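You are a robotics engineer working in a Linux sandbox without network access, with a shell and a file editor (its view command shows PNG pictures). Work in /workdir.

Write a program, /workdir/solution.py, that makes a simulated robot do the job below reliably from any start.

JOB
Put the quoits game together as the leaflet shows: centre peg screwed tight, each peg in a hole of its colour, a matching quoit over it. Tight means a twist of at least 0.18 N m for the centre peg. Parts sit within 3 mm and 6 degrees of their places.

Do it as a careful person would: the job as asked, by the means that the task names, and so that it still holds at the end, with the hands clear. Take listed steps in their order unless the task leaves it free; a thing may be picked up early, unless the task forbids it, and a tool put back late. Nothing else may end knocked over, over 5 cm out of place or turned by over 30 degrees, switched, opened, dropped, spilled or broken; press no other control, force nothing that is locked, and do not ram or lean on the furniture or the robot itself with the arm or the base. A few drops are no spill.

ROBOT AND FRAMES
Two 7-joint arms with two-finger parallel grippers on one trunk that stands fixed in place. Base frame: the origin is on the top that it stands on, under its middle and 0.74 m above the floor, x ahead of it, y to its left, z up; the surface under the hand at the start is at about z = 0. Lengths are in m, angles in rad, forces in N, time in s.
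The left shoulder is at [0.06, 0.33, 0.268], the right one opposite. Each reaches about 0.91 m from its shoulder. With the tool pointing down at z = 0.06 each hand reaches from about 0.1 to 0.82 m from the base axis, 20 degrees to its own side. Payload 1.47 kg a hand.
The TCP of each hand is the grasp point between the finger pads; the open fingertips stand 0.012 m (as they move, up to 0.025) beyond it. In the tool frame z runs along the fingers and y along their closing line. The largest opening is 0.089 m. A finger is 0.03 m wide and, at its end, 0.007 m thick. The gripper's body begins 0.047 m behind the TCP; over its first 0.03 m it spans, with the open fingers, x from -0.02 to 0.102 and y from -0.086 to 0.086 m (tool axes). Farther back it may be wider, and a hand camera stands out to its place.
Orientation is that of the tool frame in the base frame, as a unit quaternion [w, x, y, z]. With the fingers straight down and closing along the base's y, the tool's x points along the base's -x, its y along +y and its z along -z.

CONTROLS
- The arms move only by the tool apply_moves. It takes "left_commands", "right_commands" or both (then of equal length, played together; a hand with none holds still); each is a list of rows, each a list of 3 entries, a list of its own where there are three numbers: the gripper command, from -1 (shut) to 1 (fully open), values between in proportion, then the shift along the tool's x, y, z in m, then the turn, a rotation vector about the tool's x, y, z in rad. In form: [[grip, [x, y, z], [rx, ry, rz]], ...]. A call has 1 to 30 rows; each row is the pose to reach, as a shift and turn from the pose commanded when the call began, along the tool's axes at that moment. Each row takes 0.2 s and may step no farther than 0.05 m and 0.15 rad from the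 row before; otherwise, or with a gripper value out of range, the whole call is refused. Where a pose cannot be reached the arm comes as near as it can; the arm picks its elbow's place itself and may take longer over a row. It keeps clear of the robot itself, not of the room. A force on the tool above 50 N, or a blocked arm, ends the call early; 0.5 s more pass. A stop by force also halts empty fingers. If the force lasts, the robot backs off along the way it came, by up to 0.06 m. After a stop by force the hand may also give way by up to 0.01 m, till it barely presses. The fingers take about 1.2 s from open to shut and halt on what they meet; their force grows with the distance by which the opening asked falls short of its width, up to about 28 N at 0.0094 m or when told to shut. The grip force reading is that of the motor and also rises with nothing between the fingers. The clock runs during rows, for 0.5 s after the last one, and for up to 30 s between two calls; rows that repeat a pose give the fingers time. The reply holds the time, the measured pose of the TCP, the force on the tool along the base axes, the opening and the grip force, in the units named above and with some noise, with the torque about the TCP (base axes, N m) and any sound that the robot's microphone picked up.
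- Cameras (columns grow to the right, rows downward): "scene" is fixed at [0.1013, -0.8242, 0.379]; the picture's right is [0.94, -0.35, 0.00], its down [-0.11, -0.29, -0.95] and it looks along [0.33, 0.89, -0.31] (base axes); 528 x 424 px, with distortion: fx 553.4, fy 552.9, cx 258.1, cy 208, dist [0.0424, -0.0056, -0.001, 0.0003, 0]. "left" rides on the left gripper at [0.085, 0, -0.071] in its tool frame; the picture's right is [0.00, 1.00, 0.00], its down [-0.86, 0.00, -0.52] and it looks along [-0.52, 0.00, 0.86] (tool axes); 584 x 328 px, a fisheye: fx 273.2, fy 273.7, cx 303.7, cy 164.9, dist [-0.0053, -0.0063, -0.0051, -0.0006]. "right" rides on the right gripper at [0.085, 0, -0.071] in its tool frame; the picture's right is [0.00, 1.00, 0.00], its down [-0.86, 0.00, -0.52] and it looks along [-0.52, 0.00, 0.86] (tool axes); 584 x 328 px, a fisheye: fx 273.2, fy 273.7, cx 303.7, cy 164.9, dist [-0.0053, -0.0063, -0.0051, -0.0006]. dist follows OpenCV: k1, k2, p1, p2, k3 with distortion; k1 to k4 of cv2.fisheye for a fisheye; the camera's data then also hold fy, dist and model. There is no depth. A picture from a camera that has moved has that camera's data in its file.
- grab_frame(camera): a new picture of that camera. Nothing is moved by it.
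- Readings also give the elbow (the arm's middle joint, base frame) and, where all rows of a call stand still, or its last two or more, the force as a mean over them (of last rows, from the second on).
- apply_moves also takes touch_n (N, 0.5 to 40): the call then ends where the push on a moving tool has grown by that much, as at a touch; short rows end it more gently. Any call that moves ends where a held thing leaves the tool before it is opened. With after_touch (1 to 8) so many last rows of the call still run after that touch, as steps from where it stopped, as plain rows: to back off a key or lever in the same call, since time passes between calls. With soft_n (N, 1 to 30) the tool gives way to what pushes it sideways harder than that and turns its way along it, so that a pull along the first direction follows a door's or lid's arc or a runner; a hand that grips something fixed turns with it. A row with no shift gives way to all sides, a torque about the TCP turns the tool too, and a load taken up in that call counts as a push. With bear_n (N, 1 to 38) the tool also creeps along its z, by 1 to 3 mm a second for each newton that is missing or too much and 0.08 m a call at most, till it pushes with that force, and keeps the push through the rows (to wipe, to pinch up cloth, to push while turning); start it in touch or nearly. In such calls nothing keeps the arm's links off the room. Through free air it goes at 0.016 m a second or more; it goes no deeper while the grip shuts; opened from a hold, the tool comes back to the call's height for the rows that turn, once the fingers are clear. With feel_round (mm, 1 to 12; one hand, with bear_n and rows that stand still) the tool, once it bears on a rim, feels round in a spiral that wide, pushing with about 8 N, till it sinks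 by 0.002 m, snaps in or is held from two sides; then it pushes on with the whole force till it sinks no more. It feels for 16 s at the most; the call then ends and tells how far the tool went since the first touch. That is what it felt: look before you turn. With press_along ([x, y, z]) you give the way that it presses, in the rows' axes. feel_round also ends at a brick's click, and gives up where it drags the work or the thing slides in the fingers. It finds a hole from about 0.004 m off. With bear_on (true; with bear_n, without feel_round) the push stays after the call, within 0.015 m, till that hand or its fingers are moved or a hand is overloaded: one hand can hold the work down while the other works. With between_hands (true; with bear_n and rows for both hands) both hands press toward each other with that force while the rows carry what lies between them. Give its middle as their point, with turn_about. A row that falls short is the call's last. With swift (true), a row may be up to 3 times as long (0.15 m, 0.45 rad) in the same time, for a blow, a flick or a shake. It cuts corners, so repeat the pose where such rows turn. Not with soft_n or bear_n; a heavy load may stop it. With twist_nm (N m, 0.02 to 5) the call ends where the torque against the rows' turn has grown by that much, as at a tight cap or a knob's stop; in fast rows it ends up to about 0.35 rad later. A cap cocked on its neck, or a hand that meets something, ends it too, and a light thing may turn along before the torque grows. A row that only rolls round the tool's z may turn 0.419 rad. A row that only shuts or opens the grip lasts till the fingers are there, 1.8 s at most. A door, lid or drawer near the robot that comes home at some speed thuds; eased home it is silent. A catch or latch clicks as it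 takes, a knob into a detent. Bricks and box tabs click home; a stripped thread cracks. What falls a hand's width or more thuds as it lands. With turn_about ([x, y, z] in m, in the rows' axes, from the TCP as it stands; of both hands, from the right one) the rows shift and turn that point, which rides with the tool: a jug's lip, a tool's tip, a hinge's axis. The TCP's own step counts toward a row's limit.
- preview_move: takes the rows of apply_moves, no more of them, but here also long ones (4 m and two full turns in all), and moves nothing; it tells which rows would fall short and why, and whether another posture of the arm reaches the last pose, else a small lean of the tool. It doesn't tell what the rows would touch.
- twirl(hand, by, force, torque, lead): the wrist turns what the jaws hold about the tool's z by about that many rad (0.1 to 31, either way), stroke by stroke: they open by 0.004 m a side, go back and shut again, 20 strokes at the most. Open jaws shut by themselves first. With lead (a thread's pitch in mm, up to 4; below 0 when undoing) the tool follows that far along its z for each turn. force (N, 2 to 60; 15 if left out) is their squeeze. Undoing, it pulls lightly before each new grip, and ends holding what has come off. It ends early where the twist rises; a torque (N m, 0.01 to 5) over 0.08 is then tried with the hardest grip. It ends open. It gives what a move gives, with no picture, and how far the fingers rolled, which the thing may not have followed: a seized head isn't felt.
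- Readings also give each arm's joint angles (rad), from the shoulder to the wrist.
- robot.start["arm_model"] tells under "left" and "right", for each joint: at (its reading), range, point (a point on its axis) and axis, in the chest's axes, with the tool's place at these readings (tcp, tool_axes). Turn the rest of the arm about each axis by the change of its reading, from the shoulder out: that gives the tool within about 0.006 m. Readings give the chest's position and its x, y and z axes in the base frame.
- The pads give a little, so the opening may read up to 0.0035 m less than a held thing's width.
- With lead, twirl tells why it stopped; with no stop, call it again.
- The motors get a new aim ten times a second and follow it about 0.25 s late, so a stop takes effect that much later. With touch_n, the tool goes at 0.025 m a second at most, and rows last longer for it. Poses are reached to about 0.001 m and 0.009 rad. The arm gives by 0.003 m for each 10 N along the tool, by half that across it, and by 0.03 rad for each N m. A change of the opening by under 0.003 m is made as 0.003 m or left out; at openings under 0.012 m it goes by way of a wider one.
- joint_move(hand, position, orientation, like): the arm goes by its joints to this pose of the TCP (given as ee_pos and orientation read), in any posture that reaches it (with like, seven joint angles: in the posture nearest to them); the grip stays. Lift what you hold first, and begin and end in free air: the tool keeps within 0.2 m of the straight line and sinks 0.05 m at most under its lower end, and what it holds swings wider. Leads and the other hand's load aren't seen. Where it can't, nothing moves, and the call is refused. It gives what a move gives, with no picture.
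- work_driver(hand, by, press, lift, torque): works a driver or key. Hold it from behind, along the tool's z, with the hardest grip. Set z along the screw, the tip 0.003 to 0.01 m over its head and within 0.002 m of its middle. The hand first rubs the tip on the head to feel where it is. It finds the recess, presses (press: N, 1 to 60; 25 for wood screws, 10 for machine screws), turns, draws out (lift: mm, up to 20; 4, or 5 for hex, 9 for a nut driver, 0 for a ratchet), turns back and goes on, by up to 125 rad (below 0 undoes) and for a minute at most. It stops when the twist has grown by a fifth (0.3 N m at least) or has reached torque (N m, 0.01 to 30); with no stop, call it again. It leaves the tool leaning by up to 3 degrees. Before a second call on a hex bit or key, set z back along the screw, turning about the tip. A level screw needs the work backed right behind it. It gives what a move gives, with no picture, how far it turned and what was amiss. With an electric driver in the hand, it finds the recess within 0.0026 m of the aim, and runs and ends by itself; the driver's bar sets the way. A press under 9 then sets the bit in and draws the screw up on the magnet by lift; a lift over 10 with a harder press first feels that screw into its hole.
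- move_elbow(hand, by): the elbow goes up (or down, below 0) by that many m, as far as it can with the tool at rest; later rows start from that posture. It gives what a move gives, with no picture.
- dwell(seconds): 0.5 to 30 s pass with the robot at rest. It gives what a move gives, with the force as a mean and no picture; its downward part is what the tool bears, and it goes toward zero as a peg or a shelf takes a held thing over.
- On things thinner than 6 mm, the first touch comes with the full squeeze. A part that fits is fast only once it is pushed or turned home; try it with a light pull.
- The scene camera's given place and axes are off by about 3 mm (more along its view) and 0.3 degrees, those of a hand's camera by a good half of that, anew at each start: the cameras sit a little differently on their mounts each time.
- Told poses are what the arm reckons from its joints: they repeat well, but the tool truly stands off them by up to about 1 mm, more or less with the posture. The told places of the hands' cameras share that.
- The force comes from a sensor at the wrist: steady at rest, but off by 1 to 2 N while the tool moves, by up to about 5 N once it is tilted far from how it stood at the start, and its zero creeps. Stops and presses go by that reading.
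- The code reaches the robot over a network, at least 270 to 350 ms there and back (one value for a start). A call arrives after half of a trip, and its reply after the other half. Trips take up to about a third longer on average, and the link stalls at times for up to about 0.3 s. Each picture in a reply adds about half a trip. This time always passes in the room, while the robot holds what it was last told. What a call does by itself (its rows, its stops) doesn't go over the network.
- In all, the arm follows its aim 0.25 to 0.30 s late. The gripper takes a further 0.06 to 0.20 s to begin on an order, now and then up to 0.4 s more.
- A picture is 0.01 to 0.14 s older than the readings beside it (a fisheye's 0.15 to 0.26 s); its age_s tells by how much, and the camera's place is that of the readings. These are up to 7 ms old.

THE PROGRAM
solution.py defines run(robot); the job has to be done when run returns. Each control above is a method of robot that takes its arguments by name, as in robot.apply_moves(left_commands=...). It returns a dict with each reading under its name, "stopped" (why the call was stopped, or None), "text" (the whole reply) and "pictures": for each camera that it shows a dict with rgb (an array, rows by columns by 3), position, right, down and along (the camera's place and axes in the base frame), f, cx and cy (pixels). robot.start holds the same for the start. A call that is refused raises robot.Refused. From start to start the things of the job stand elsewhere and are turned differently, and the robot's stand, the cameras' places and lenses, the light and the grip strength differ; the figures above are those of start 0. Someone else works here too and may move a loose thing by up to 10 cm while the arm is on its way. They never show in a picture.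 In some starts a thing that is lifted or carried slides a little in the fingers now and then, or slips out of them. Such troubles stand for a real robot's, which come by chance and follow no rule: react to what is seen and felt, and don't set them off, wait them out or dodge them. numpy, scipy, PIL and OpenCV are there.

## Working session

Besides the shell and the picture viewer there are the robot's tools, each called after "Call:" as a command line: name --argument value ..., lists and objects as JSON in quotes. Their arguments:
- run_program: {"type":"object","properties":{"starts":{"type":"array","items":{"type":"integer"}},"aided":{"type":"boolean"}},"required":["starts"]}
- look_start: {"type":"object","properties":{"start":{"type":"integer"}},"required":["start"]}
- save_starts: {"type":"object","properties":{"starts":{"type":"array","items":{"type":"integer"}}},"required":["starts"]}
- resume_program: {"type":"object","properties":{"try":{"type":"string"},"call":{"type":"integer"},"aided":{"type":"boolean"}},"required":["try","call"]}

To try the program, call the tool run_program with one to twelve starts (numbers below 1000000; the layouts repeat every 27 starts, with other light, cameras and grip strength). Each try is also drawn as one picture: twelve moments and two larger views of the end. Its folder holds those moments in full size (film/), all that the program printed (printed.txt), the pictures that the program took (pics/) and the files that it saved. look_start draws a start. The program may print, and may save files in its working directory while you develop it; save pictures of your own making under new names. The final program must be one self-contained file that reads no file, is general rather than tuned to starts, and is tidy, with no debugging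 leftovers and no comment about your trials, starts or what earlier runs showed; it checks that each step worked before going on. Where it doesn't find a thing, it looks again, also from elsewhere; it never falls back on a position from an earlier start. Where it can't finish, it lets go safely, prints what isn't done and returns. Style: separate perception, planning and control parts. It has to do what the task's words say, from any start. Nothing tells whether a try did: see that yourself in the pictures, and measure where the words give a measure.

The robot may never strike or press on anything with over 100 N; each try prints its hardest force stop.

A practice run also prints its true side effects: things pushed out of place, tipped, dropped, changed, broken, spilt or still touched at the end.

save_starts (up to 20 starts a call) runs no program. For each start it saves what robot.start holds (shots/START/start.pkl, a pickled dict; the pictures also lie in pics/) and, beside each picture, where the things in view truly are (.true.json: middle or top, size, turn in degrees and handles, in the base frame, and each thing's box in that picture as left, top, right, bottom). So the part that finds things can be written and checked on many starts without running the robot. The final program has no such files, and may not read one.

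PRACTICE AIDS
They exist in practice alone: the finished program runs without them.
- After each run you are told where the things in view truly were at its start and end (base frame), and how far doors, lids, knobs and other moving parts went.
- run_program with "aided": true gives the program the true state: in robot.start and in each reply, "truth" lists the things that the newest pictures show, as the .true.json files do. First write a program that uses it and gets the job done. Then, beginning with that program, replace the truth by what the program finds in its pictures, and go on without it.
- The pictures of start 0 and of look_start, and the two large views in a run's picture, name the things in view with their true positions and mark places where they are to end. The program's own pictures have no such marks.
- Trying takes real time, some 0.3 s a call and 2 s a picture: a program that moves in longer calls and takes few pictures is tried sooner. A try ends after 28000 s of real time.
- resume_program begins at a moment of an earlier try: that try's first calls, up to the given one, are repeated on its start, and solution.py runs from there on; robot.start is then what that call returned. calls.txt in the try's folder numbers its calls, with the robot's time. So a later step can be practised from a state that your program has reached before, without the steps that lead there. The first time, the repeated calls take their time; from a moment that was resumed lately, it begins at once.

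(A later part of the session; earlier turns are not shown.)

```bash
cd /workdir && cat src/20_parts.py src/30_view.py src/40_search.py
```

```text
# ---- The game ---------------------------------------------------------------
# A bar's, a quoit's and the holder's frame lies in the middle of its underside, x along
# its length. A peg's frame lies in its lower end, z toward its head.

BAR = (0.270, 0.045, 0.020)
HOLE_OFFSET, DISC_RADIUS, HOLE_RADIUS = 0.1084, 0.019, 0.0065
STUD_TOP = 0.032
HOLDER = (0.200, 0.050, 0.022)
LEAFLET = (0.420, 0.193, 0.265)
QUOIT_RADIUS, QUOIT_TUBE = 0.036, 0.007
PEG_LENGTH, PEG_RADIUS, TENON_LENGTH, TENON_RADIUS = 0.096, 0.009, 0.015, 0.006
CENTRE_LENGTH, CENTRE_RADIUS, COLLAR_LENGTH, COLLAR_RADIUS = 0.117, 0.013, 0.018, 0.015
PEG_FOOT = HOLDER[2] - TENON_LENGTH


@dataclass
class Solid:
    """A box, or a cylinder about its z, with rounded edges."""
    pose: np.ndarray
    half: tuple
    rounding: float = 0.0
    cylinder: bool = False

    def distance(self, points):
        local = np.abs((points - self.pose[:3, 3]) @ self.pose[:3, :3])
        if self.cylinder:
            local[..., 0], local[..., 1] = np.hypot(local[..., 0], local[..., 1]), 0
        beyond = np.maximum(local - self.half, 0)
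        return np.sqrt(np.einsum("...i,...i", beyond, beyond)) - self.rounding


def block(pose, size):
    return Solid(pose @ shift(z=size[2] / 2), tuple(np.divide(size, 2)))


def post(pose, radius, length):
    return Solid(pose @ shift(z=length / 2), (radius, radius, length / 2), cylinder=True)


@dataclass(eq=False)
class Part:
    kind: str  # "bar", "quoit", "peg", "centre peg" or "holder"
    colour: str
    pose: np.ndarray = field(repr=False)

    @property
    def name(self):
        if self.kind == "bar":
            return "lower bar" if self.colour == "red" else "upper bar"
        return f"{self.colour} {self.kind}" if self.kind in ("quoit", "peg") else self.kind

    @property
    def is_rod(self):
        return self.kind in ("peg", "centre peg")

    @property
    def lying(self):
        return self.is_rod and lean(self.pose) > 0.8

    @property
    def rod(self):
        """Radius and length of a peg."""
        return (PEG_RADIUS, PEG_LENGTH) if self.kind == "peg" else (CENTRE_RADIUS, CENTRE_LENGTH)

    @property
    def middle(self):
        return carry(self.pose, [0, 0, self.rod[1] / 2 if self.is_rod else 0.01])

    def at(self, pose):
        return Part(self.kind, self.colour, pose)

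    def solids(self):
        if self.kind == "bar":
            stud = [post(self.pose, 0.004, STUD_TOP)] if self.colour == "red" else []
            return [block(self.pose, BAR)] + stud
        if self.kind == "holder":
            return [block(self.pose, HOLDER)]
        if self.kind == "quoit":
            return [Solid(self.pose @ shift(z=QUOIT_TUBE), (QUOIT_RADIUS, QUOIT_RADIUS, 0), QUOIT_TUBE, True)]
        return [post(self.pose, *self.rod)]

    def balls(self):
        """Spheres that fill the part, in its own frame."""
        if self.kind == "bar":
            return balls(lattice(np.linspace(-0.126, 0.126, 11), [-0.013, 0.013], [0.01]), 0.01)
        if self.kind == "holder":
            return balls(lattice(np.linspace(-0.09, 0.09, 9), [-0.015, 0.015], [0.011]), 0.011)
        if self.kind == "quoit":
            return balls(circle(QUOIT_RADIUS, QUOIT_TUBE, 24), QUOIT_TUBE)
        radius, length = self.rod
        return balls(lattice([0], [0], np.linspace(radius, length - radius, 9)), radius)

    def placed_balls(self):
        return moved_balls(self.pose, self.balls())


def lying_pose(part, x=0.0, y=0.0, yaw=0.0):
    """A peg on the table with its middle at x, y and its head toward `yaw`."""
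    radius, length = part.rod
    sag = (COLLAR_RADIUS - CENTRE_RADIUS) / 0.09 if part.kind == "centre peg" else 0.0
    return flat_pose(x, y, yaw, radius + sag * length / 2) @ turn(y=np.pi / 2 + sag) @ shift(z=-length / 2)


def nearest_same(part, goal, pose):
    """The pose that looks like `goal` and takes the least turning from `pose`."""
    relative = inverse(goal) @ pose
    yaw = np.arctan2(relative[1, 0] - relative[0, 1], relative[0, 0] + relative[1, 1])
    return goal @ turn(z=yaw - wrap(yaw, np.pi) if part.kind == "bar" else yaw)


@dataclass(eq=False)
class Seat:
    """A place for a part: on a bar, with which it moves, or on the table."""
    name: str
    local: np.ndarray = field(repr=False)
    bar: Part = None
    part: Part = None

    @property
    def pose(self):
        return self.local if self.bar is None else self.bar.pose @ self.local


def seats_of(lower, upper):
    """The seats of the game, in the leaflet's order. A quoit lies safer a trifle toward the middle."""
    ends = [(bar, side) for bar in (lower, upper) for side in (1, -1)]
    return ([Seat("lower bar", np.eye(4), lower), Seat("upper bar", turn(z=np.pi / 2), lower),
             Seat("centre peg", shift(z=BAR[2]), lower)]
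            + [Seat(f"{bar.colour} peg", shift(side * HOLE_OFFSET, 0, BAR[2] - TENON_LENGTH), bar) for bar, side in ends]
            + [Seat(f"{bar.colour} quoit", shift(side * (HOLE_OFFSET - 0.0006), 0, BAR[2]), bar) for bar, side in ends])


def game_parts():
    """All parts of the game, in the order of the seats."""
    kinds = [("bar", "red"), ("bar", "blue"), ("centre peg", "yellow")]
    kinds += [(kind, colour) for kind in ("peg", "quoit") for colour in ("red", "red", "blue", "blue")]
    return [Part(kind, colour, shift(z=PEG_FOOT if kind == "peg" else 0.0)) for kind, colour in kinds]


def finished_game(site):
    """All parts of the game in their places, with the lower bar at this pose."""
    parts = game_parts()
    parts[0].pose = site
    for part, seat in zip(parts, seats_of(*parts[:2])):
        part.pose = seat.pose
    return parts


def mast_balls():
    return np.vstack([balls([0, 0, 0.02], 0.055), balls(lattice([-0.09, -0.05, 0, 0.05], [0], [0.09]), 0.035),
                      balls(np.linspace([-0.015, 0, 0.1], [-0.19, 0, 1.0], 30), 0.025)])


def mast_solids():
    slope = -0.2
    return [post(shift(), 0.052, 0.045), post(shift(-0.02), 0.04, 0.09),
            block(shift(-0.0175, 0, 0.08), (0.19, 0.06, 0.035)),
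            post(shift(-0.015, 0, 0.1) @ turn(y=slope), 0.022, 0.45),
            post(shift(-0.015, 0, 0.1) @ turn(y=slope) @ shift(z=0.42), 0.03, 0.45),
            block(shift(-0.17, 0, 0.88), (0.24, 0.26, 0.25))]


def foot_solids(arm):
    """An arm's flange and its cable plugs."""
    x, y, _ = arm.shoulder
    return [post(shift(x, y), 0.065, 0.012), block(shift(x - 0.07, y), (0.06, 0.05, 0.06))]


@dataclass
class Room:
    """The table, whose frame has its y toward the wall, and the leaflet, which faces away from its y."""
    table: np.ndarray
    half_size: np.ndarray
    leaflet: np.ndarray

    def solids(self):
        width, depth, height = LEAFLET
        face = self.leaflet @ shift(z=height / 2) @ turn(x=np.arctan2(height, depth))
        return [block(self.table @ shift(0, self.half_size[1] + 0.26, -0.5), (6.0, 0.5, 3.0)),
                Solid(face, (width / 2, np.hypot(depth, height) / 2, 0.002), 0.012),
                block(self.leaflet @ shift(y=depth / 4), (width + 0.02, depth / 2, height / 2)),
                block(self.leaflet, (width + 0.02, depth, 0.005))]

    def inset(self, points):
        """How far points lie inside the table's edge."""
        local = carry(inverse(self.table), points)[..., :2]
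        return np.min(self.half_size - np.abs(local), axis=-1)

    def is_open(self, points, inset=0.02):
        """Whether points lie on the table and not under the leaflet."""
        local = np.abs(carry(inverse(self.leaflet), points))
        return (self.inset(points) > inset) & ((local[..., 0] > LEAFLET[0] / 2) | (local[..., 1] > LEAFLET[1] / 2))
# =============================================================================
# PERCEPTION
# =============================================================================

# ---- Pictures ---------------------------------------------------------------

COLOURS = ("red", "blue", "yellow", "wood", "brown", "mat", "pale")


def ramp(value, low, high):
    return np.clip((value - low) / (high - low), 0, 1)


def colour_shares(rgb):
    """How much each pixel has of each of COLOURS. The green mat serves as the white balance."""
    log = np.log(cv2.GaussianBlur(rgb.astype(np.float32), (0, 0), 0.6) + 8)
    red, blue, light = log[..., 0] - log[..., 1], log[..., 2] - log[..., 1], log.mean(axis=-1)
    green = (red + blue < -0.15) & (red < 0.08) & (blue < 0.1) & (blue > -0.6) & (light > 3.6)
    mat = [np.median(c[green]) for c in (red, blue, light)] if green.mean() > 0.03 else (-0.08, -0.18, 4.7)
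    red, blue, light = red - mat[0], blue - mat[1], light - mat[2]
    lit = ramp(light, -2.2, -1.7)
    is_red = ramp(red + np.minimum(blue, 0), 0.55, 0.8)
    is_blue = ramp(blue - 0.5 * np.maximum(red, 0), 0.28, 0.48) * lit
    is_yellow = ramp(-blue - red, -0.02, 0.1) * ramp(-blue, 0.2, 0.3)
    is_wood = ramp(red - blue, 0.12, 0.22) * ramp(red, 0.09, 0.16) * (1 - is_red) * (1 - is_yellow)
    is_brown = is_wood * ramp(red, 0.3, 0.42) * ramp(-light, -0.1, 0.15)
    is_mat = (1 - ramp(np.hypot(red, blue), 0.08, 0.15)) * lit * ramp(-light, -0.6, -0.4)
    is_pale = (1 - ramp(np.hypot(red - 0.12, blue - 0.16), 0.1, 0.2)) * ramp(light, -0.3, 0.1)
    return np.stack([is_red, is_blue, is_yellow, is_wood, is_brown, is_mat, is_pale], axis=-1).astype(np.float32)


def pixels_at(image, uv):
    """Bilinear samples of an image at any array of pixel positions."""
    flat = uv.reshape(-1, 2).astype(np.float32)
    padded = np.resize(flat, (-(-len(flat) // 1024), 1024, 2))
    image = image.reshape(image.shape[:2] + (-1,))
    values = [cv2.remap(image[..., k:k + 4], padded, None, cv2.INTER_LINEAR).reshape(padded.size // 2, -1)
              for k in range(0, image.shape[2], 4)]
    return np.hstack(values)[:len(flat)].reshape(uv.shape[:-1] + (-1,))


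class View:
    """A picture with its camera. `mount` corrects the camera's given pose."""

    def __init__(self, picture, mount=np.eye(4)):
        self.rgb = np.asarray(picture["rgb"], np.float32)
        self.given = shift(*picture["position"])
        axes = np.transpose([picture["right"], picture["down"], picture["along"]])
        self.given[:3, :3] = Rotation.from_matrix(axes).as_matrix()
        self.pose = self.given @ mount
        self.focal = np.array([picture["f"], picture.get("fy", picture["f"])])
        self.centre = np.array([picture["cx"], picture["cy"]])
        self.fisheye = picture.get("model") == "fisheye"
        self.dist = list(picture.get("dist", [0.0] * 5))
        self.shares = colour_shares(self.rgb)
        rows, columns = np.indices(self.rgb.shape[:2])
        self.offsets = (np.stack([columns, rows], axis=-1) - self.centre) / self.focal
        self.usable = (np.linalg.norm(self.offsets, axis=-1) < 1.0).astype(np.float32)
        self.usable[[0, -1]] = self.usable[:, [0, -1]] = 0

    @property
    def eye(self):
        return self.pose[:3, 3]

    def project(self, points, pose=None):
        pose = self.pose if pose is None else pose
        x, y, z = np.moveaxis((points - pose[:3, 3]) @ pose[:3, :3], -1, 0)
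        if self.fisheye:
            k1, k2, k3, k4 = self.dist
            radius = np.hypot(x, y) + 1e-9
            angle = np.minimum(np.arctan2(radius, z), 1.4)
            a2 = angle * angle
            scale = angle * (1 + a2 * (k1 + a2 * (k2 + a2 * (k3 + a2 * k4)))) / radius
            u, v = x * scale, y * scale
        else:
            k1, k2, p1, p2, k3 = self.dist
            z = np.maximum(z, 1e-6)
            x, y = np.clip(x / z, -1.2, 1.2), np.clip(y / z, -1.2, 1.2)
            r2 = x * x + y * y
            scale = 1 + r2 * (k1 + r2 * (k2 + r2 * k3))
            u, v = x * scale + 2 * p1 * x * y + p2 * (r2 + 2 * x * x), y * scale + p1 * (r2 + 2 * y * y) + 2 * p2 * x * y
        return np.stack([u, v], axis=-1) * self.focal + self.centre

    def hide(self, spheres):
        """Marks the pixels that these spheres cover as unusable."""
        centres, radii = spheres[:, :3], spheres[:, 3]
        offsets = self.offsets[1::3, 1::3]
        size = np.linalg.norm(offsets, axis=-1, keepdims=True)
        angle = size if self.fisheye else np.arctan(size)
        rays = np.concatenate([unit(offsets) * np.sin(angle), np.cos(angle)], axis=-1) @ self.pose[:3, :3].T
        distance = np.linalg.norm(centres - self.eye, axis=1)
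        seen = distance > 1.6 * radii
        covered = (rays @ unit(centres[seen] - self.eye).T > np.sqrt(1 - (radii[seen] / distance[seen]) ** 2)).any(axis=-1)
        self.usable = self.usable * (1 - cv2.resize(covered.astype(np.float32), self.usable.shape[::-1]))

    def without(self, parts):
        """The same view with the pixels of these parts left out."""
        view = copy.copy(self)
        if parts:
            view.hide(np.vstack([part.placed_balls() for part in parts]) + [0, 0, 0, 0.003])
        return view

    def sees(self, points):
        return pixels_at(self.usable, self.project(points))[..., 0] > 0.5

    def sample(self, points):
        """Colour shares at points, and a weight that grows with the picture's detail there."""
        uv = self.project(points)
        distance = np.linalg.norm(points - self.eye, axis=-1)
        detail = (self.eye[2] / distance ** 3) ** 1.5 * (1.0 if self.fisheye else 2.0)
        return pixels_at(self.shares, uv), detail * (pixels_at(self.usable, uv)[..., 0] > 0.5)


def blend(views, points):
    """Weighted mean of what several views show at points, and the summed weight."""
    total, weight = 0.0, 0.0
    for view in views:
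        shares, detail = view.sample(points)
        total, weight = total + shares * detail[..., None], weight + detail
    return total / (weight[..., None] + 1e-9), weight


class ColourMap:
    """What several views show on a few level sheets over a square of the table."""
    HEIGHTS = np.array([0.0, 0.01, 0.02, 0.04, 0.065, 0.09, 0.12, 0.15])

    def __init__(self, views, centre, half_size, cell):
        self.views, self.cell = views, cell
        self.xs, self.ys = (np.arange(c - half_size, c + half_size, cell) for c in centre[:2])
        self.sheets = {}

    def sheet(self, index):
        if index not in self.sheets:
            points = lattice(self.xs, self.ys, [self.HEIGHTS[index]]).reshape(len(self.xs), len(self.ys), 3)
            shares, weight = blend(self.views, points)
            self.sheets[index] = np.dstack([shares, weight]).astype(np.float32)
        return self.sheets[index]

    def sample(self, points):
        level = np.searchsorted((self.HEIGHTS[1:] + self.HEIGHTS[:-1]) / 2, points[..., 2])
        uv = (points[..., [1, 0]] - [self.ys[0], self.xs[0]]) / self.cell
        values = np.zeros(points.shape[:-1] + (len(COLOURS) + 1,), np.float32)
        for index in np.unique(level):
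            values[level == index] = pixels_at(self.sheet(index), uv[level == index])
        return values[..., :-1], values[..., -1]

    def places(self, colour, height, least=0.35):
        """Where a sheet shows a colour."""
        sheet = self.sheet(int(np.argmin(np.abs(self.HEIGHTS - height))))
        i, j = np.nonzero(sheet[..., COLOURS.index(colour)] > least)
        return np.c_[self.xs[i], self.ys[j]]
# ---- Search for parts -------------------------------------------------------

@dataclass
class Patch:
    """Points on or round a part, and the colours that they have to show (or, below zero, must not)."""
    points: np.ndarray
    colours: dict
    floor: float = 0.0  # the score when the colours are wrong
    unseen: float = 0.0  # the score when the patch is hidden

    def score(self, source, poses):
        shares, weight = source.sample(self.points @ poses[:, :3, :3].transpose(0, 2, 1) + poses[:, None, :3, 3])
        gains = np.array([self.colours.get(colour, 0.0) for colour in COLOURS], np.float32)
        seen = weight > 0.05
        mean = np.sum(shares @ gains * seen, axis=1) / np.maximum(seen.sum(axis=1), 1) + (gains.min() < 0)
        return np.where(seen.mean(axis=1) > 0.4, self.floor + (1 - self.floor) * np.clip(mean, 0, 1), self.unseen)


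def patches_of(part):
    """What a part looks like where it lies or stands on its own."""
    own, other = {part.colour: 1.0}, {part.colour: -1.0}
    if part.kind == "bar":
        discs = [circle(0.0135, BAR[2], 8, side * HOLE_OFFSET) for side in (1, -1)]
        top = lattice([-0.085, -0.065, -0.04, 0.04, 0.065, 0.085], [-0.016, 0.016], [BAR[2]])
        ends = lattice([-0.15, 0.15], [-0.012, 0.012], [BAR[2]])
        own = {part.colour: 1.5}
        return [Patch(np.vstack(discs), own), Patch(discs[0], own, unseen=0.8), Patch(discs[1], own, unseen=0.8),
                Patch(top, {"wood": 1.0}), Patch(top * [1, 2.2, 1], {"wood": -1.0}, 0.3, 0.8), Patch(ends, {"wood": -1.0}, 0.5, 0.9)]
    if part.kind == "holder":
        top = lattice(np.linspace(-0.092, 0.092, 9), [-0.017, 0.017], [HOLDER[2]])
        ends = lattice([-0.112, 0.112], [-0.012, 0.012], [HOLDER[2]])
        return [Patch(top, {"brown": 1.0, "red": 0.6, "blue": 0.6}), Patch(top, {"brown": 2.0}),
                Patch(top * [1, 2.2, 1], {"brown": -1.0}, 0.3, 0.8), Patch(ends, {"brown": -1.0}, 0.5, 0.8)]
    if part.kind == "quoit":
        ring = circle(QUOIT_RADIUS, 0.01)
        return [Patch(ring, {part.colour: 2.5}), Patch(ring, {part.colour: 1.0, "wood": 1.0}),
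                Patch(circle(0.017, 0.01, 8), {"mat": 1.0}, 0.3), Patch(circle(0.051, 0.01, 12), other, 0.3, 0.8)]
    radius, length = part.rod
    if part.lying:
        start = 0.022 if part.kind == "peg" else 0.006
        shaft = lattice([0], [-0.4 * radius, 0.4 * radius], np.linspace(start, length - 0.007, 8))
        foot = {"wood": 1.0} if part.kind == "peg" else own
        return [Patch(shaft, own), Patch(shaft[[0, 7, 8, 15]], own), Patch(lattice([0], [0], [0.005, 0.009]), foot, 0.4),
                Patch(shaft * [1, 4.6, 1], {"mat": 1.0}, 0.1, 0.6), Patch(lattice([0], [0], [-0.008, length + 0.01]), other, 0.3, 0.7)]
    heights = ColourMap.HEIGHTS - (part.pose[2, 3] if part.kind == "peg" else 0.0)
    on = [Patch(circle(0.5 * radius, z, 4), own) for z in heights[3:6]]
    above = heights[6 if part.kind == "peg" else 7]
    return on + [Patch(circle(radius + 0.009, heights[4], 8), other, 0.3), Patch(circle(0.002, above, 3), other, 0.5, 0.8)]


def likeness(source, part, poses):
    """From 0 to 1: how well the part, at each of the poses, explains what a view or a colour map shows."""
    scores, alive = np.ones(len(poses)), np.arange(len(poses))
    for patch in patches_of(part):
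        if len(alive):
            scores[alive] *= patch.score(source, poses[alive])
            alive = alive[scores[alive] > 0.03]
    return scores


def flat_poses(places, yaws, local=np.eye(4)):
    """`local` turned by each of the yaws and moved to each of the places."""
    poses = np.tile([turn(z=yaw) @ local for yaw in yaws], (len(places), 1, 1, 1))
    poses[..., :2, 3] += np.asarray(places)[:, None, :2]
    return poses.reshape(-1, 4, 4)


def search(colour_map, room, part, least):
    """The places on the table at which the map shows a part like this one, as (score, part)."""
    if part.kind == "bar":
        height, turns, local = BAR[2], 60, shift(-HOLE_OFFSET, 0.0135)
    elif part.kind == "holder":
        height, turns, local = HOLDER[2], 36, shift(y=0.017)
    elif part.kind == "quoit":
        height, turns, local = 0.01, 12, shift(QUOIT_RADIUS)
    elif part.lying:
        height, turns, local = 0.01, 24, lying_pose(part)
    else:
        height, turns, local = 0.065, 1, shift(z=part.pose[2, 3])
    places = colour_map.places(part.colour, height)
    places = places[room.is_open(places @ np.eye(2, 3))]
    if turns > 1 and len(places):
        places = places[np.unique(np.round(places / 0.006), axis=0, return_index=True)[1]]
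    if not len(places):
        return []
    poses = flat_poses(places, np.arange(turns) * 2 * np.pi / turns, local)
    scores = likeness(colour_map, part, poses)
    middles = poses[:, :2, :3] @ carry(inverse(part.pose), part.middle) + poses[:, :2, 3]
    found = []
    while scores.max() > least / 2 and len(found) < 8:
        best = np.argmax(scores)
        found.append(sharpen(colour_map, part.at(poses[best]), turning=turns > 12))
        scores[np.linalg.norm(middles - middles[best], axis=1) < (0.025 if turns == 1 else 0.06)] = 0
    return [item for item in found if item[0] > least]


def sharpen(source, part, turning):
    """Moves a part to the middle of the nearby poses that fit best."""
    for step in (0.003, 0.0015):
        moves = lattice(step * np.arange(-2, 3), step * np.arange(-2, 3), 8 * step * np.arange(-2, 3) if turning else [0])
        centred = shift(*-part.middle[:2]) @ part.pose
        poses = np.array([flat_pose(*move) @ centred for move in moves + [*part.middle[:2], 0]])
        scores = likeness(source, part, poses)
        move = np.average(moves, axis=0, weights=(scores / (scores.max() + 1e-9)) ** 8 + 1e-12)
        part = part.at(flat_pose(*(move + [*part.middle[:2], 0])) @ centred)
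    return scores.max(), part


# ---- Search for the table and the leaflet -----------------------------------

def find_table(colour_map):
    """Pose and half size of the rectangle round the mat on which the robot stands."""
    sheet = colour_map.sheet(0)
    mat = ndimage.binary_opening(sheet[..., COLOURS.index("mat")] > 0.6, iterations=3)
    labels, count = ndimage.label(mat)
    places = lattice(colour_map.xs, colour_map.ys, [0]).reshape(*mat.shape, 3)
    close = np.linalg.norm(places - [0.2, 0, 0], axis=-1) < 0.4
    if not (mat & close).any():
        raise Trouble("the table is not in view")
    mat = labels == np.argmax(np.bincount(labels[mat & close], minlength=count + 1))
    rim = places[ndimage.binary_dilation(mat, iterations=5) & (sheet[..., COLOURS.index("wood")] > 0.4)]

    def straightness(yaw):
        cells = np.round((carry(turn(z=-yaw), rim)[:, :2] + 3) / (2 * colour_map.cell)).astype(int)
        return sum(np.sum(np.bincount(cells[:, axis]) ** 3.0) for axis in (0, 1))

    frame = turn(z=max(np.radians(np.arange(0, 90, 0.5)), key=straightness))
    low, high = np.percentile(carry(frame.T, places[mat])[:, :2], [0.2, 99.8], axis=0)
    return frame @ shift(*(low + high) / 2), (high - low) / 2


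def leaflet_likeness(views, poses):
    """The leaflet's face is pale and hides the mat from every view; mat shows close round its foot."""
    width, depth, height = LEAFLET

    def on_face(xs, rises):
        return lattice(xs, [0], rises) @ [[1, 0, 0], [0, 1, 0], [0, depth, height]] - [0, depth / 2, 0]

    def most(points, colour):
        points = points @ poses[:, :3, :3].transpose(0, 2, 1) + poses[:, None, :3, 3]
        samples = [view.sample(points) for view in views]
        return np.max([shares[..., COLOURS.index(colour)] * (weight > 0.1) for shares, weight in samples], axis=0).mean(axis=1)

    across, inner, outer = np.linspace(-0.2, 0.2, 7), width / 2 - 0.008, width / 2 + 0.012
    foot, sides = on_face(across, [0.025]), on_face([-inner, inner], [0.05, 0.15, 0.3])
    return ((1 - most(foot, "mat")) * most(foot, "pale") * (1 - most(sides, "mat")) * (0.3 + 0.7 * most(sides, "pale"))
            * most(lattice(across, [-depth / 2 - 0.012], [0]), "mat")
            * (0.3 + 0.7 * most(on_face([-outer, outer], [0.05, 0.15, 0.3]), "mat")))


def find_room(colour_map):
    """The leaflet stands with its back to the wall, along one of the table's sides."""
    table, half_size = find_table(colour_map)
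    best = (0.0, None)
    for quarter in range(4):
        frame, half = table @ turn(z=quarter * np.pi / 2), np.roll(half_size, quarter)
        places = lattice(np.arange(0.15 - half[0], half[0] - 0.15, 0.02), half[1] - np.arange(0.06, 0.24, 0.012), [0])
        poses = frame @ flat_poses(places, np.radians([-8, -4, 0, 4, 8]))
        if len(poses):
            leaflet = poses[np.argmax(leaflet_likeness(colour_map.views, poses))]
            steps = np.arange(-3, 4)
            poses = leaflet @ flat_poses(lattice(0.005 * steps, 0.003 * steps, [0]), 0.015 * steps)
            scores = leaflet_likeness(colour_map.views, poses)
            if scores.max() > best[0]:
                best = (scores.max(), Room(frame, half, poses[np.argmax(scores)]))
    if best[0] < 0.15:
        raise Trouble("the leaflet is not in view")
    return best[1]
```

```bash
cd /workdir && cat src/50_edges.py src/55_scene.py
```

```text
# ---- Exact poses from edges -------------------------------------------------

@dataclass
class Outline:
    """Edge points in a part's frame, their tangents, the way out of the part, and the colours inside."""
    points: np.ndarray
    along: np.ndarray
    out: np.ndarray
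    colours: dict

    def where(self, keep):
        return Outline(self.points[keep], self.along[keep], self.out[keep], self.colours)


def tube_outline(centres, along, radius, eye, colours):
    along = np.broadcast_to(along, centres.shape)
    sight = eye - centres
    sight = sight - along * np.sum(sight * along, axis=1, keepdims=True)
    tip = np.minimum(radius / np.linalg.norm(sight, axis=1, keepdims=True), 0.9)
    side = np.cross(along, unit(sight)) * np.sqrt(1 - tip ** 2)
    out = np.vstack([unit(sight) * tip + side, unit(sight) * tip - side])
    return Outline(np.vstack([centres, centres]) + radius * out, np.vstack([along, along]), out, colours)


def rod_outline(start, end, radius, eye, colours):
    return tube_outline(lattice([0], [0], np.arange(start, end, 0.003)), UP, radius, eye, colours)


def foot_outline(z, radius, eye, colours):
    """The stretch of a cylinder's lower rim that stands out against the background."""
    out = circle(1.0, 0.0, 40)
    rim = Outline(radius * out + z * UP, np.cross(UP, out), out - UP, colours)
    facing = np.sum(out * unit(eye - rim.points), axis=1)
    return rim.where(facing > 0.05 if eye[2] > z else facing < -0.05)


def head_outline(z, radius, eye, colours):
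    sight = unit(eye - z * UP)
    across = unit(np.cross(sight, UP + 1e-6))
    out = circle(1.0, 0.0, 32)[:, :2] @ np.array([across, np.cross(sight, across)])
    return Outline(z * UP + radius * out, np.cross(sight, out), out, colours).where(out[:, 2] > -0.05)


def disc_outline(x, colour):
    out = circle(1.0, 0.0, 40)
    return Outline(circle(DISC_RADIUS, BAR[2], 40, x), np.cross(UP, out), out, {colour: 1.0})


def top_outline(size, xs, colours):
    """Stretches of the edges of a block's top."""
    sides = lattice(np.r_[-xs, xs], [-size[1] / 2, size[1] / 2], [size[2]])
    ends = lattice([-size[0] / 2, size[0] / 2], np.linspace(-0.35, 0.35, 4) * size[1], [size[2]])
    out = np.vstack([np.sign(sides) * [0, 1, 0], np.sign(ends) * [1, 0, 0]])
    return Outline(np.vstack([sides, ends]), np.cross(UP, out), out, colours)


def outlines_of(part, eye):
    """The part's edges as seen from a point in its own frame."""
    own = {part.colour: 1.0}
    if part.kind == "bar":
        return [disc_outline(HOLE_OFFSET, part.colour), disc_outline(-HOLE_OFFSET, part.colour),
                top_outline(BAR, np.linspace(0.03, 0.085, 8), {"wood": 1.0, "brown": -0.7})]
    if part.kind == "holder":
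        return [top_outline(HOLDER, np.linspace(0.005, 0.095, 8), {"wood": 1.0})]
    if part.kind == "quoit":
        centres = circle(QUOIT_RADIUS, QUOIT_TUBE, 48)
        return [tube_outline(centres, unit(np.cross(UP, centres)), QUOIT_TUBE, eye, {part.colour: 1.0, "wood": 1.0})]
    if part.kind == "centre peg":
        return [foot_outline(0.0, COLLAR_RADIUS, eye, own), rod_outline(0.002, COLLAR_LENGTH - 0.001, COLLAR_RADIUS, eye, own),
                rod_outline(COLLAR_LENGTH + 0.005, 0.089, CENTRE_RADIUS, eye, own),
                head_outline(CENTRE_LENGTH - CENTRE_RADIUS, CENTRE_RADIUS, eye, own)]
    outlines = [foot_outline(TENON_LENGTH, PEG_RADIUS, eye, own), rod_outline(TENON_LENGTH + 0.002, 0.072, PEG_RADIUS, eye, own),
                head_outline(PEG_LENGTH - PEG_RADIUS, PEG_RADIUS, eye, own)]
    in_a_hole = not part.lying and part.pose[2, 3] < 0.012
    return outlines if in_a_hole else outlines + [foot_outline(0.0, TENON_RADIUS, eye, {"wood": 1.0})]


@dataclass
class Edges:
    """Outline points matched to a picture: where each was found, and how far it is trusted."""
    view: View
    points: np.ndarray
    found: np.ndarray
    normals: np.ndarray
    weights: np.ndarray

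    def misses(self, pose, camera=None):
        return np.sum((self.view.project(carry(pose, self.points), camera) - self.found) * self.normals, axis=1)

    def support(self, pose):
        """The share of the outline in view that lies on an edge."""
        if len(self.points) < 12:
            return 0.0
        return np.mean((self.weights > 0.2) & (np.abs(self.misses(pose)) < 1.2))


def match_edges(view, pose, outlines, reach):
    """Looks across the outlines, `reach` pixels each way, for where the part's colours end."""
    steps = np.arange(-reach - 3.5, reach + 3.51, 0.5)
    matched = []
    for outline in outlines:
        outline = outline.where(view.sees(carry(pose, outline.points)) if len(outline.points) else [])
        if not len(outline.points):
            continue
        uv, ahead, beyond = (view.project(carry(pose, outline.points + 1e-4 * way)) for way in (0, outline.along, outline.out))
        normals = unit((ahead - uv)[:, ::-1] * [1, -1])
        normals *= np.sign(np.sum(normals * (beyond - uv), axis=1, keepdims=True))
        lines = uv[:, None] + steps[:, None] * normals[:, None]
        inside = pixels_at(view.shares, lines) @ np.array([outline.colours.get(colour, 0.0) for colour in COLOURS])
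        drop = (inside[:, :-8] - inside[:, 8:])[:, 3:-3]
        rough = np.argmax(drop * (1 - 0.3 * (steps[7:-7] / reach) ** 2), axis=1) + 7
        shade = np.sqrt(pixels_at(view.rgb, lines))
        rows = np.arange(len(uv))[:, None]
        window = rough[:, None] + np.arange(-5, 6)
        contrast = shade[rows[:, 0], rough + 6] - shade[rows[:, 0], rough - 6]
        slope = np.sum((shade[rows, window + 1] - shade[rows, window - 1]) * unit(contrast)[:, None], axis=-1)
        slope = np.maximum(slope - 0.5 * slope.max(axis=1, keepdims=True), 0) + 1e-9
        offset = np.sum(slope * steps[window], axis=1) / slope.sum(axis=1)
        weights = ramp(drop[rows[:, 0], rough - 7], 0.15, 0.5) * ramp(np.linalg.norm(contrast, axis=1), 0.3, 1.2)
        matched.append((outline.points, uv + offset[:, None] * normals, normals, weights))
    empty = (np.zeros((0, 3)), np.zeros((0, 2)), np.zeros((0, 2)), np.zeros(0))
    return Edges(view, *map(np.concatenate, zip(empty, *matched)))


def match_part(view, part, reach):
    return match_edges(view, part.pose, outlines_of(part, carry(inverse(part.pose), view.eye)), reach)


def adjust(misses, weights, spreads, start, scale):
    """Robust least squares for unknowns that are expected within `spreads` of zero."""
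    values = np.array(start, float)
    free = np.flatnonzero(spreads)
    for _ in range(4):
        miss = misses(values)
        slopes = np.array([misses(values + 1e-5 * np.eye(len(values))[k]) - miss for k in free]).T / 1e-5
        trust = weights / (1 + (miss / scale) ** 2) ** 2 / scale ** 2
        prior = 1 / np.asarray(spreads)[free] ** 2
        values[free] -= np.linalg.solve(slopes.T @ (slopes * trust[:, None]) + np.diag(prior),
                                        slopes.T @ (trust * miss) + prior * values[free])
    return values


def nudge(values):
    return shift(*values[:3]) @ turn(*values[3:])


ON_TABLE = (0.01, 0.01, 0, 0, 0, 0.1)
IN_HAND = (0.006, 0.002, 0.003, 0.03, 0.1, 0.03)
MOUNT = (0.0015, 0.0015, 0.002, 0.003, 0.003, 0.003)


def fit(view, part, spreads=ON_TABLE, frame=None, reaches=(7, 4, 2, 2), outlines=None):
    """Shifts and turns a part, along and about the axes of `frame`, onto its edges in a picture.

    Returns the support that the edges give, and the part in its new pose.
    """
    frame = shift(*part.middle) if frame is None else frame
    local, values = inverse(frame) @ part.pose, np.zeros(6)
    for reach in reaches:
        edges = match_edges(view, part.pose, outlines, reach) if outlines else match_part(view, part, reach)
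        if edges.weights.sum() < 5:
            return 0.0, part
        values = adjust(lambda v: edges.misses(frame @ nudge(v) @ local), edges.weights, spreads, values, 0.45 * reach)
        part = part.at(frame @ nudge(values) @ local)
    return edges.support(part.pose), part


def calibrate(views, parts, mount):
    """The camera's true place on its mount: the one at which all views agree on where the parts are."""
    poses, values = [part.pose for part in parts], np.zeros(6 + 3 * len(parts))
    values[:6] = np.r_[mount[:3, 3], rotvec(mount)]

    def placed(v, k):
        return poses[k] @ flat_pose(*v[6 + 3 * k:9 + 3 * k])

    for reach in (4, 2, 2):
        seen = []
        for view in views:
            view.pose = view.given @ nudge(values[:6])
            seen += [(k, match_part(view, part.at(placed(values, k)), reach)) for k, part in enumerate(parts)
                     if np.linalg.norm(part.middle - view.eye) < min(0.6, 1.8 * view.eye[2])]
        seen = [(k, edges) for k, edges in seen if edges.weights.sum() > 15]
        if not seen:
            return mount
        values = adjust(lambda v: np.concatenate([e.misses(placed(v, k), e.view.given @ nudge(v[:6])) for k, e in seen]),
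                        0.2 * np.concatenate([edges.weights for _, edges in seen]),
                        np.r_[MOUNT, [0.01, 0.01, 0.05] * len(parts)], values, 0.4 * reach)
    for view in views:
        view.pose = view.given @ nudge(values[:6])
    return nudge(values[:6])
# ---- Keeping track of the parts ---------------------------------------------

def recognise(view, part):
    """Support for a part close to where it is expected, and the part as the picture shows it."""
    score, part = sharpen(view, part, turning=part.kind in ("bar", "holder") or part.lying)
    if score < 0.12:
        return 0.0, part
    if part.kind == "holder":
        return score + 0.3, part
    fits = [fit(view, part)]
    if part.lying and part.kind == "centre peg":  # its colour doesn't tell its head from its foot
        fits.append(fit(view, part.at(lying_pose(part, *part.middle[:2], np.arctan2(*-part.pose[1::-1, 2])))))
    return max(fits, key=lambda item: item[0])


def in_plain_view(view, part):
    distance = np.linalg.norm(part.middle - view.eye)
    share = view.sees(part.placed_balls()[:, :3]).mean()
    return distance < min(0.5, 1.7 * view.eye[2]) and share > (0.3 if part.kind == "bar" else 0.55)


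def overlap(part, other):
    ours, theirs = part.placed_balls(), other.placed_balls()
    return np.any(np.linalg.norm(ours[:, None, :3] - theirs[:, :3], axis=-1) < 0.8 * (ours[:, None, 3] + theirs[:, 3]))


def find_in_hand(view, part, tool):
    """Support for a held part, and the part as the picture shows it, also if it has slid in the fingers."""
    best = fit(view, part, IN_HAND, tool)
    for x, z, pitch in lattice([0, -0.008, 0.008], [0, 0.008], [0, -0.12, 0.12, -0.28, 0.28])[1:]:
        if best[0] > 0.6:
            break
        slid = part.at(tool @ shift(x, 0, z) @ turn(y=pitch) @ inverse(tool) @ part.pose)
        best = max(best, fit(view, slid, IN_HAND, tool), key=lambda item: item[0])
    return best


class Scene:
    """What is known of the room and the parts: which are found, where they are and which are in place."""

    def __init__(self, room):
        self.room, self.parts, self.held = room, [], None
        self.missing = game_parts()
        self.lower, self.upper, self.centre = self.missing[:3]
        self.seats = seats_of(self.lower, self.upper)
        self.holder = Part("holder", "brown", np.eye(4))
        self.missing.append(self.holder)

    @property
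    def built(self):
        return [seat.part for seat in self.seats if seat.part]

    @property
    def loose(self):
        return [part for part in self.parts if part not in self.built + [self.held, self.holder]]

    def lose(self, part):
        if part in self.parts:
            self.parts.remove(part)
            self.missing.append(part)

    def relocate(self, part, pose):
        """Gives a part a new pose; what is built on a bar goes with it."""
        if part not in self.built or part.kind != "bar":
            part.pose = pose
            return
        pose = nearest_same(part, pose, part.pose)
        other = self.upper if part is self.lower else self.lower
        if other in self.built and (apart(pose, part.pose) > 0.004 or abs(heading(pose @ inverse(part.pose))) > 0.05):
            other.pose = pose @ inverse(part.pose) @ other.pose
        part.pose = pose
        for seat in self.seats[2:]:
            if seat.part:
                seat.part.pose = seat.pose

    def candidates(self, colour_map, part, least):
        """Where a missing part may be, as (score, part), the best first."""
        ways = [part.at(np.eye(4) if part.lying or part.pose[2, 3] > 0.01 else shift(z=part.pose[2, 3]))]
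        ways += [part.at(lying_pose(part))] if part.is_rod else []
        found = sorted((item for way in ways for item in search(colour_map, self.room, way, least)), key=lambda item: -item[0])
        alike = [other for other in self.parts if other is not part and (other.kind, other.colour) == (part.kind, part.colour)]
        return [item for item in found if not any(overlap(item[1], other) for other in alike)]

    def take_stock(self, views):
        """Looks for the missing parts; returns points at which a closer look may find the rest."""
        colour_map, hints = ColourMap(views, self.room.table[:3, 3], 0.82, 0.004), []
        for part in list(self.missing):
            found = self.candidates(colour_map, part, 0.12)
            if found and found[0][0] > 0.36:
                self.relocate(part, found[0][1].pose)
                self.missing.remove(part)
                self.parts.append(part)
            else:
                hints += [candidate.middle for _, candidate in found[:2]]
        weight = ndimage.uniform_filter(np.minimum(colour_map.sheet(1)[..., -1], 8), 15)[::10, ::10].ravel()
        places = lattice(colour_map.xs[::10], colour_map.ys[::10], [0])
        order = np.argsort(weight + 3 * np.linalg.norm(places - [0.3, 0, 0], axis=1))
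        return hints + list(places[order][self.room.is_open(places[order], 0.08)])

    def track(self, view):
        """Brings the poses up to date from a picture; returns the parts that it shows."""
        view = view.without([self.held] if self.held else [])
        bare = view.without([part for part in self.built if part.kind != "bar"])
        views = {part: bare if part in self.built else view for part in self.parts
                 if part is not self.held and (part not in self.built or part.kind == "bar")}
        seen, gone = [], []
        for part in views:
            if in_plain_view(views[part], part):
                support, fitted = recognise(views[part], part)
                if support > 0.5:
                    self.relocate(part, fitted.pose)
                    seen.append(part)
                elif likeness(views[part], part, part.pose[None])[0] < 0.12:
                    gone.append(part)
        for part in list(gone):
            alike = [other for other in self.parts if other.colour == part.colour and other.kind != "bar"
                     and other not in gone + self.built * (part in self.built)]
            rest = view.without(alike)
            for _, candidate in self.candidates(ColourMap([rest], part.middle, 0.28, 0.003), part, 0.3):
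                support, fitted = recognise(rest, candidate)
                if support > 0.6 and np.linalg.norm(fitted.middle - part.middle) < 0.2:
                    self.relocate(part, fitted.pose)
                    gone.remove(part)
                    seen.append(part)
                    break
        return seen

    def measure_seat(self, view, seat):
        """Fits the bar that carries a seat, and for a peg's hole the disc round it, to a close picture."""
        view = view.without([part for part in self.parts if part is self.held or part.is_rod or part.kind == "quoit"])
        support, bar = fit(view, seat.bar, reaches=(4, 2, 2))
        if support > 0.5 and seat.name.endswith("peg") and seat.local[0, 3]:
            disc = disc_outline(seat.local[0, 3], bar.colour)
            _, bar = fit(view, bar, (0.002, 0.002, 0, 0, 0, 0), reaches=(2, 2), outlines=[disc])
        if support > 0.5:
            self.relocate(seat.bar, bar.pose)
        return support > 0.5

    def find_seated(self, view, seat):
        """Support for the part of a seat, and the part as the picture shows it."""
        part = seat.part
        if part.kind == "bar":
            return recognise(view.without([other for other in self.built if other.kind != "bar"]), part)
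        view = view.without([other for other in self.built if other.is_rod and other is not part])
        spreads = (0.001, 0.001, 0, 0.1, 0.1, 0) if part.is_rod else (0.01, 0.01, 0, 0, 0, 0)
        return fit(view, part.at(seat.pose), spreads, seat.pose, (10, 6, 3, 2, 2))

    def is_in_place(self, seat, part):
        if part.is_rod:
            return lean(part.pose) < np.radians(5) and apart(part.pose, seat.pose) < 0.003
        square = part.kind == "quoit" or abs(wrap(heading(part.pose) - heading(seat.pose), np.pi)) < np.radians(4)
        return square and apart(part.pose, seat.pose) < (0.0018 if part.kind == "quoit" else 0.003)
```

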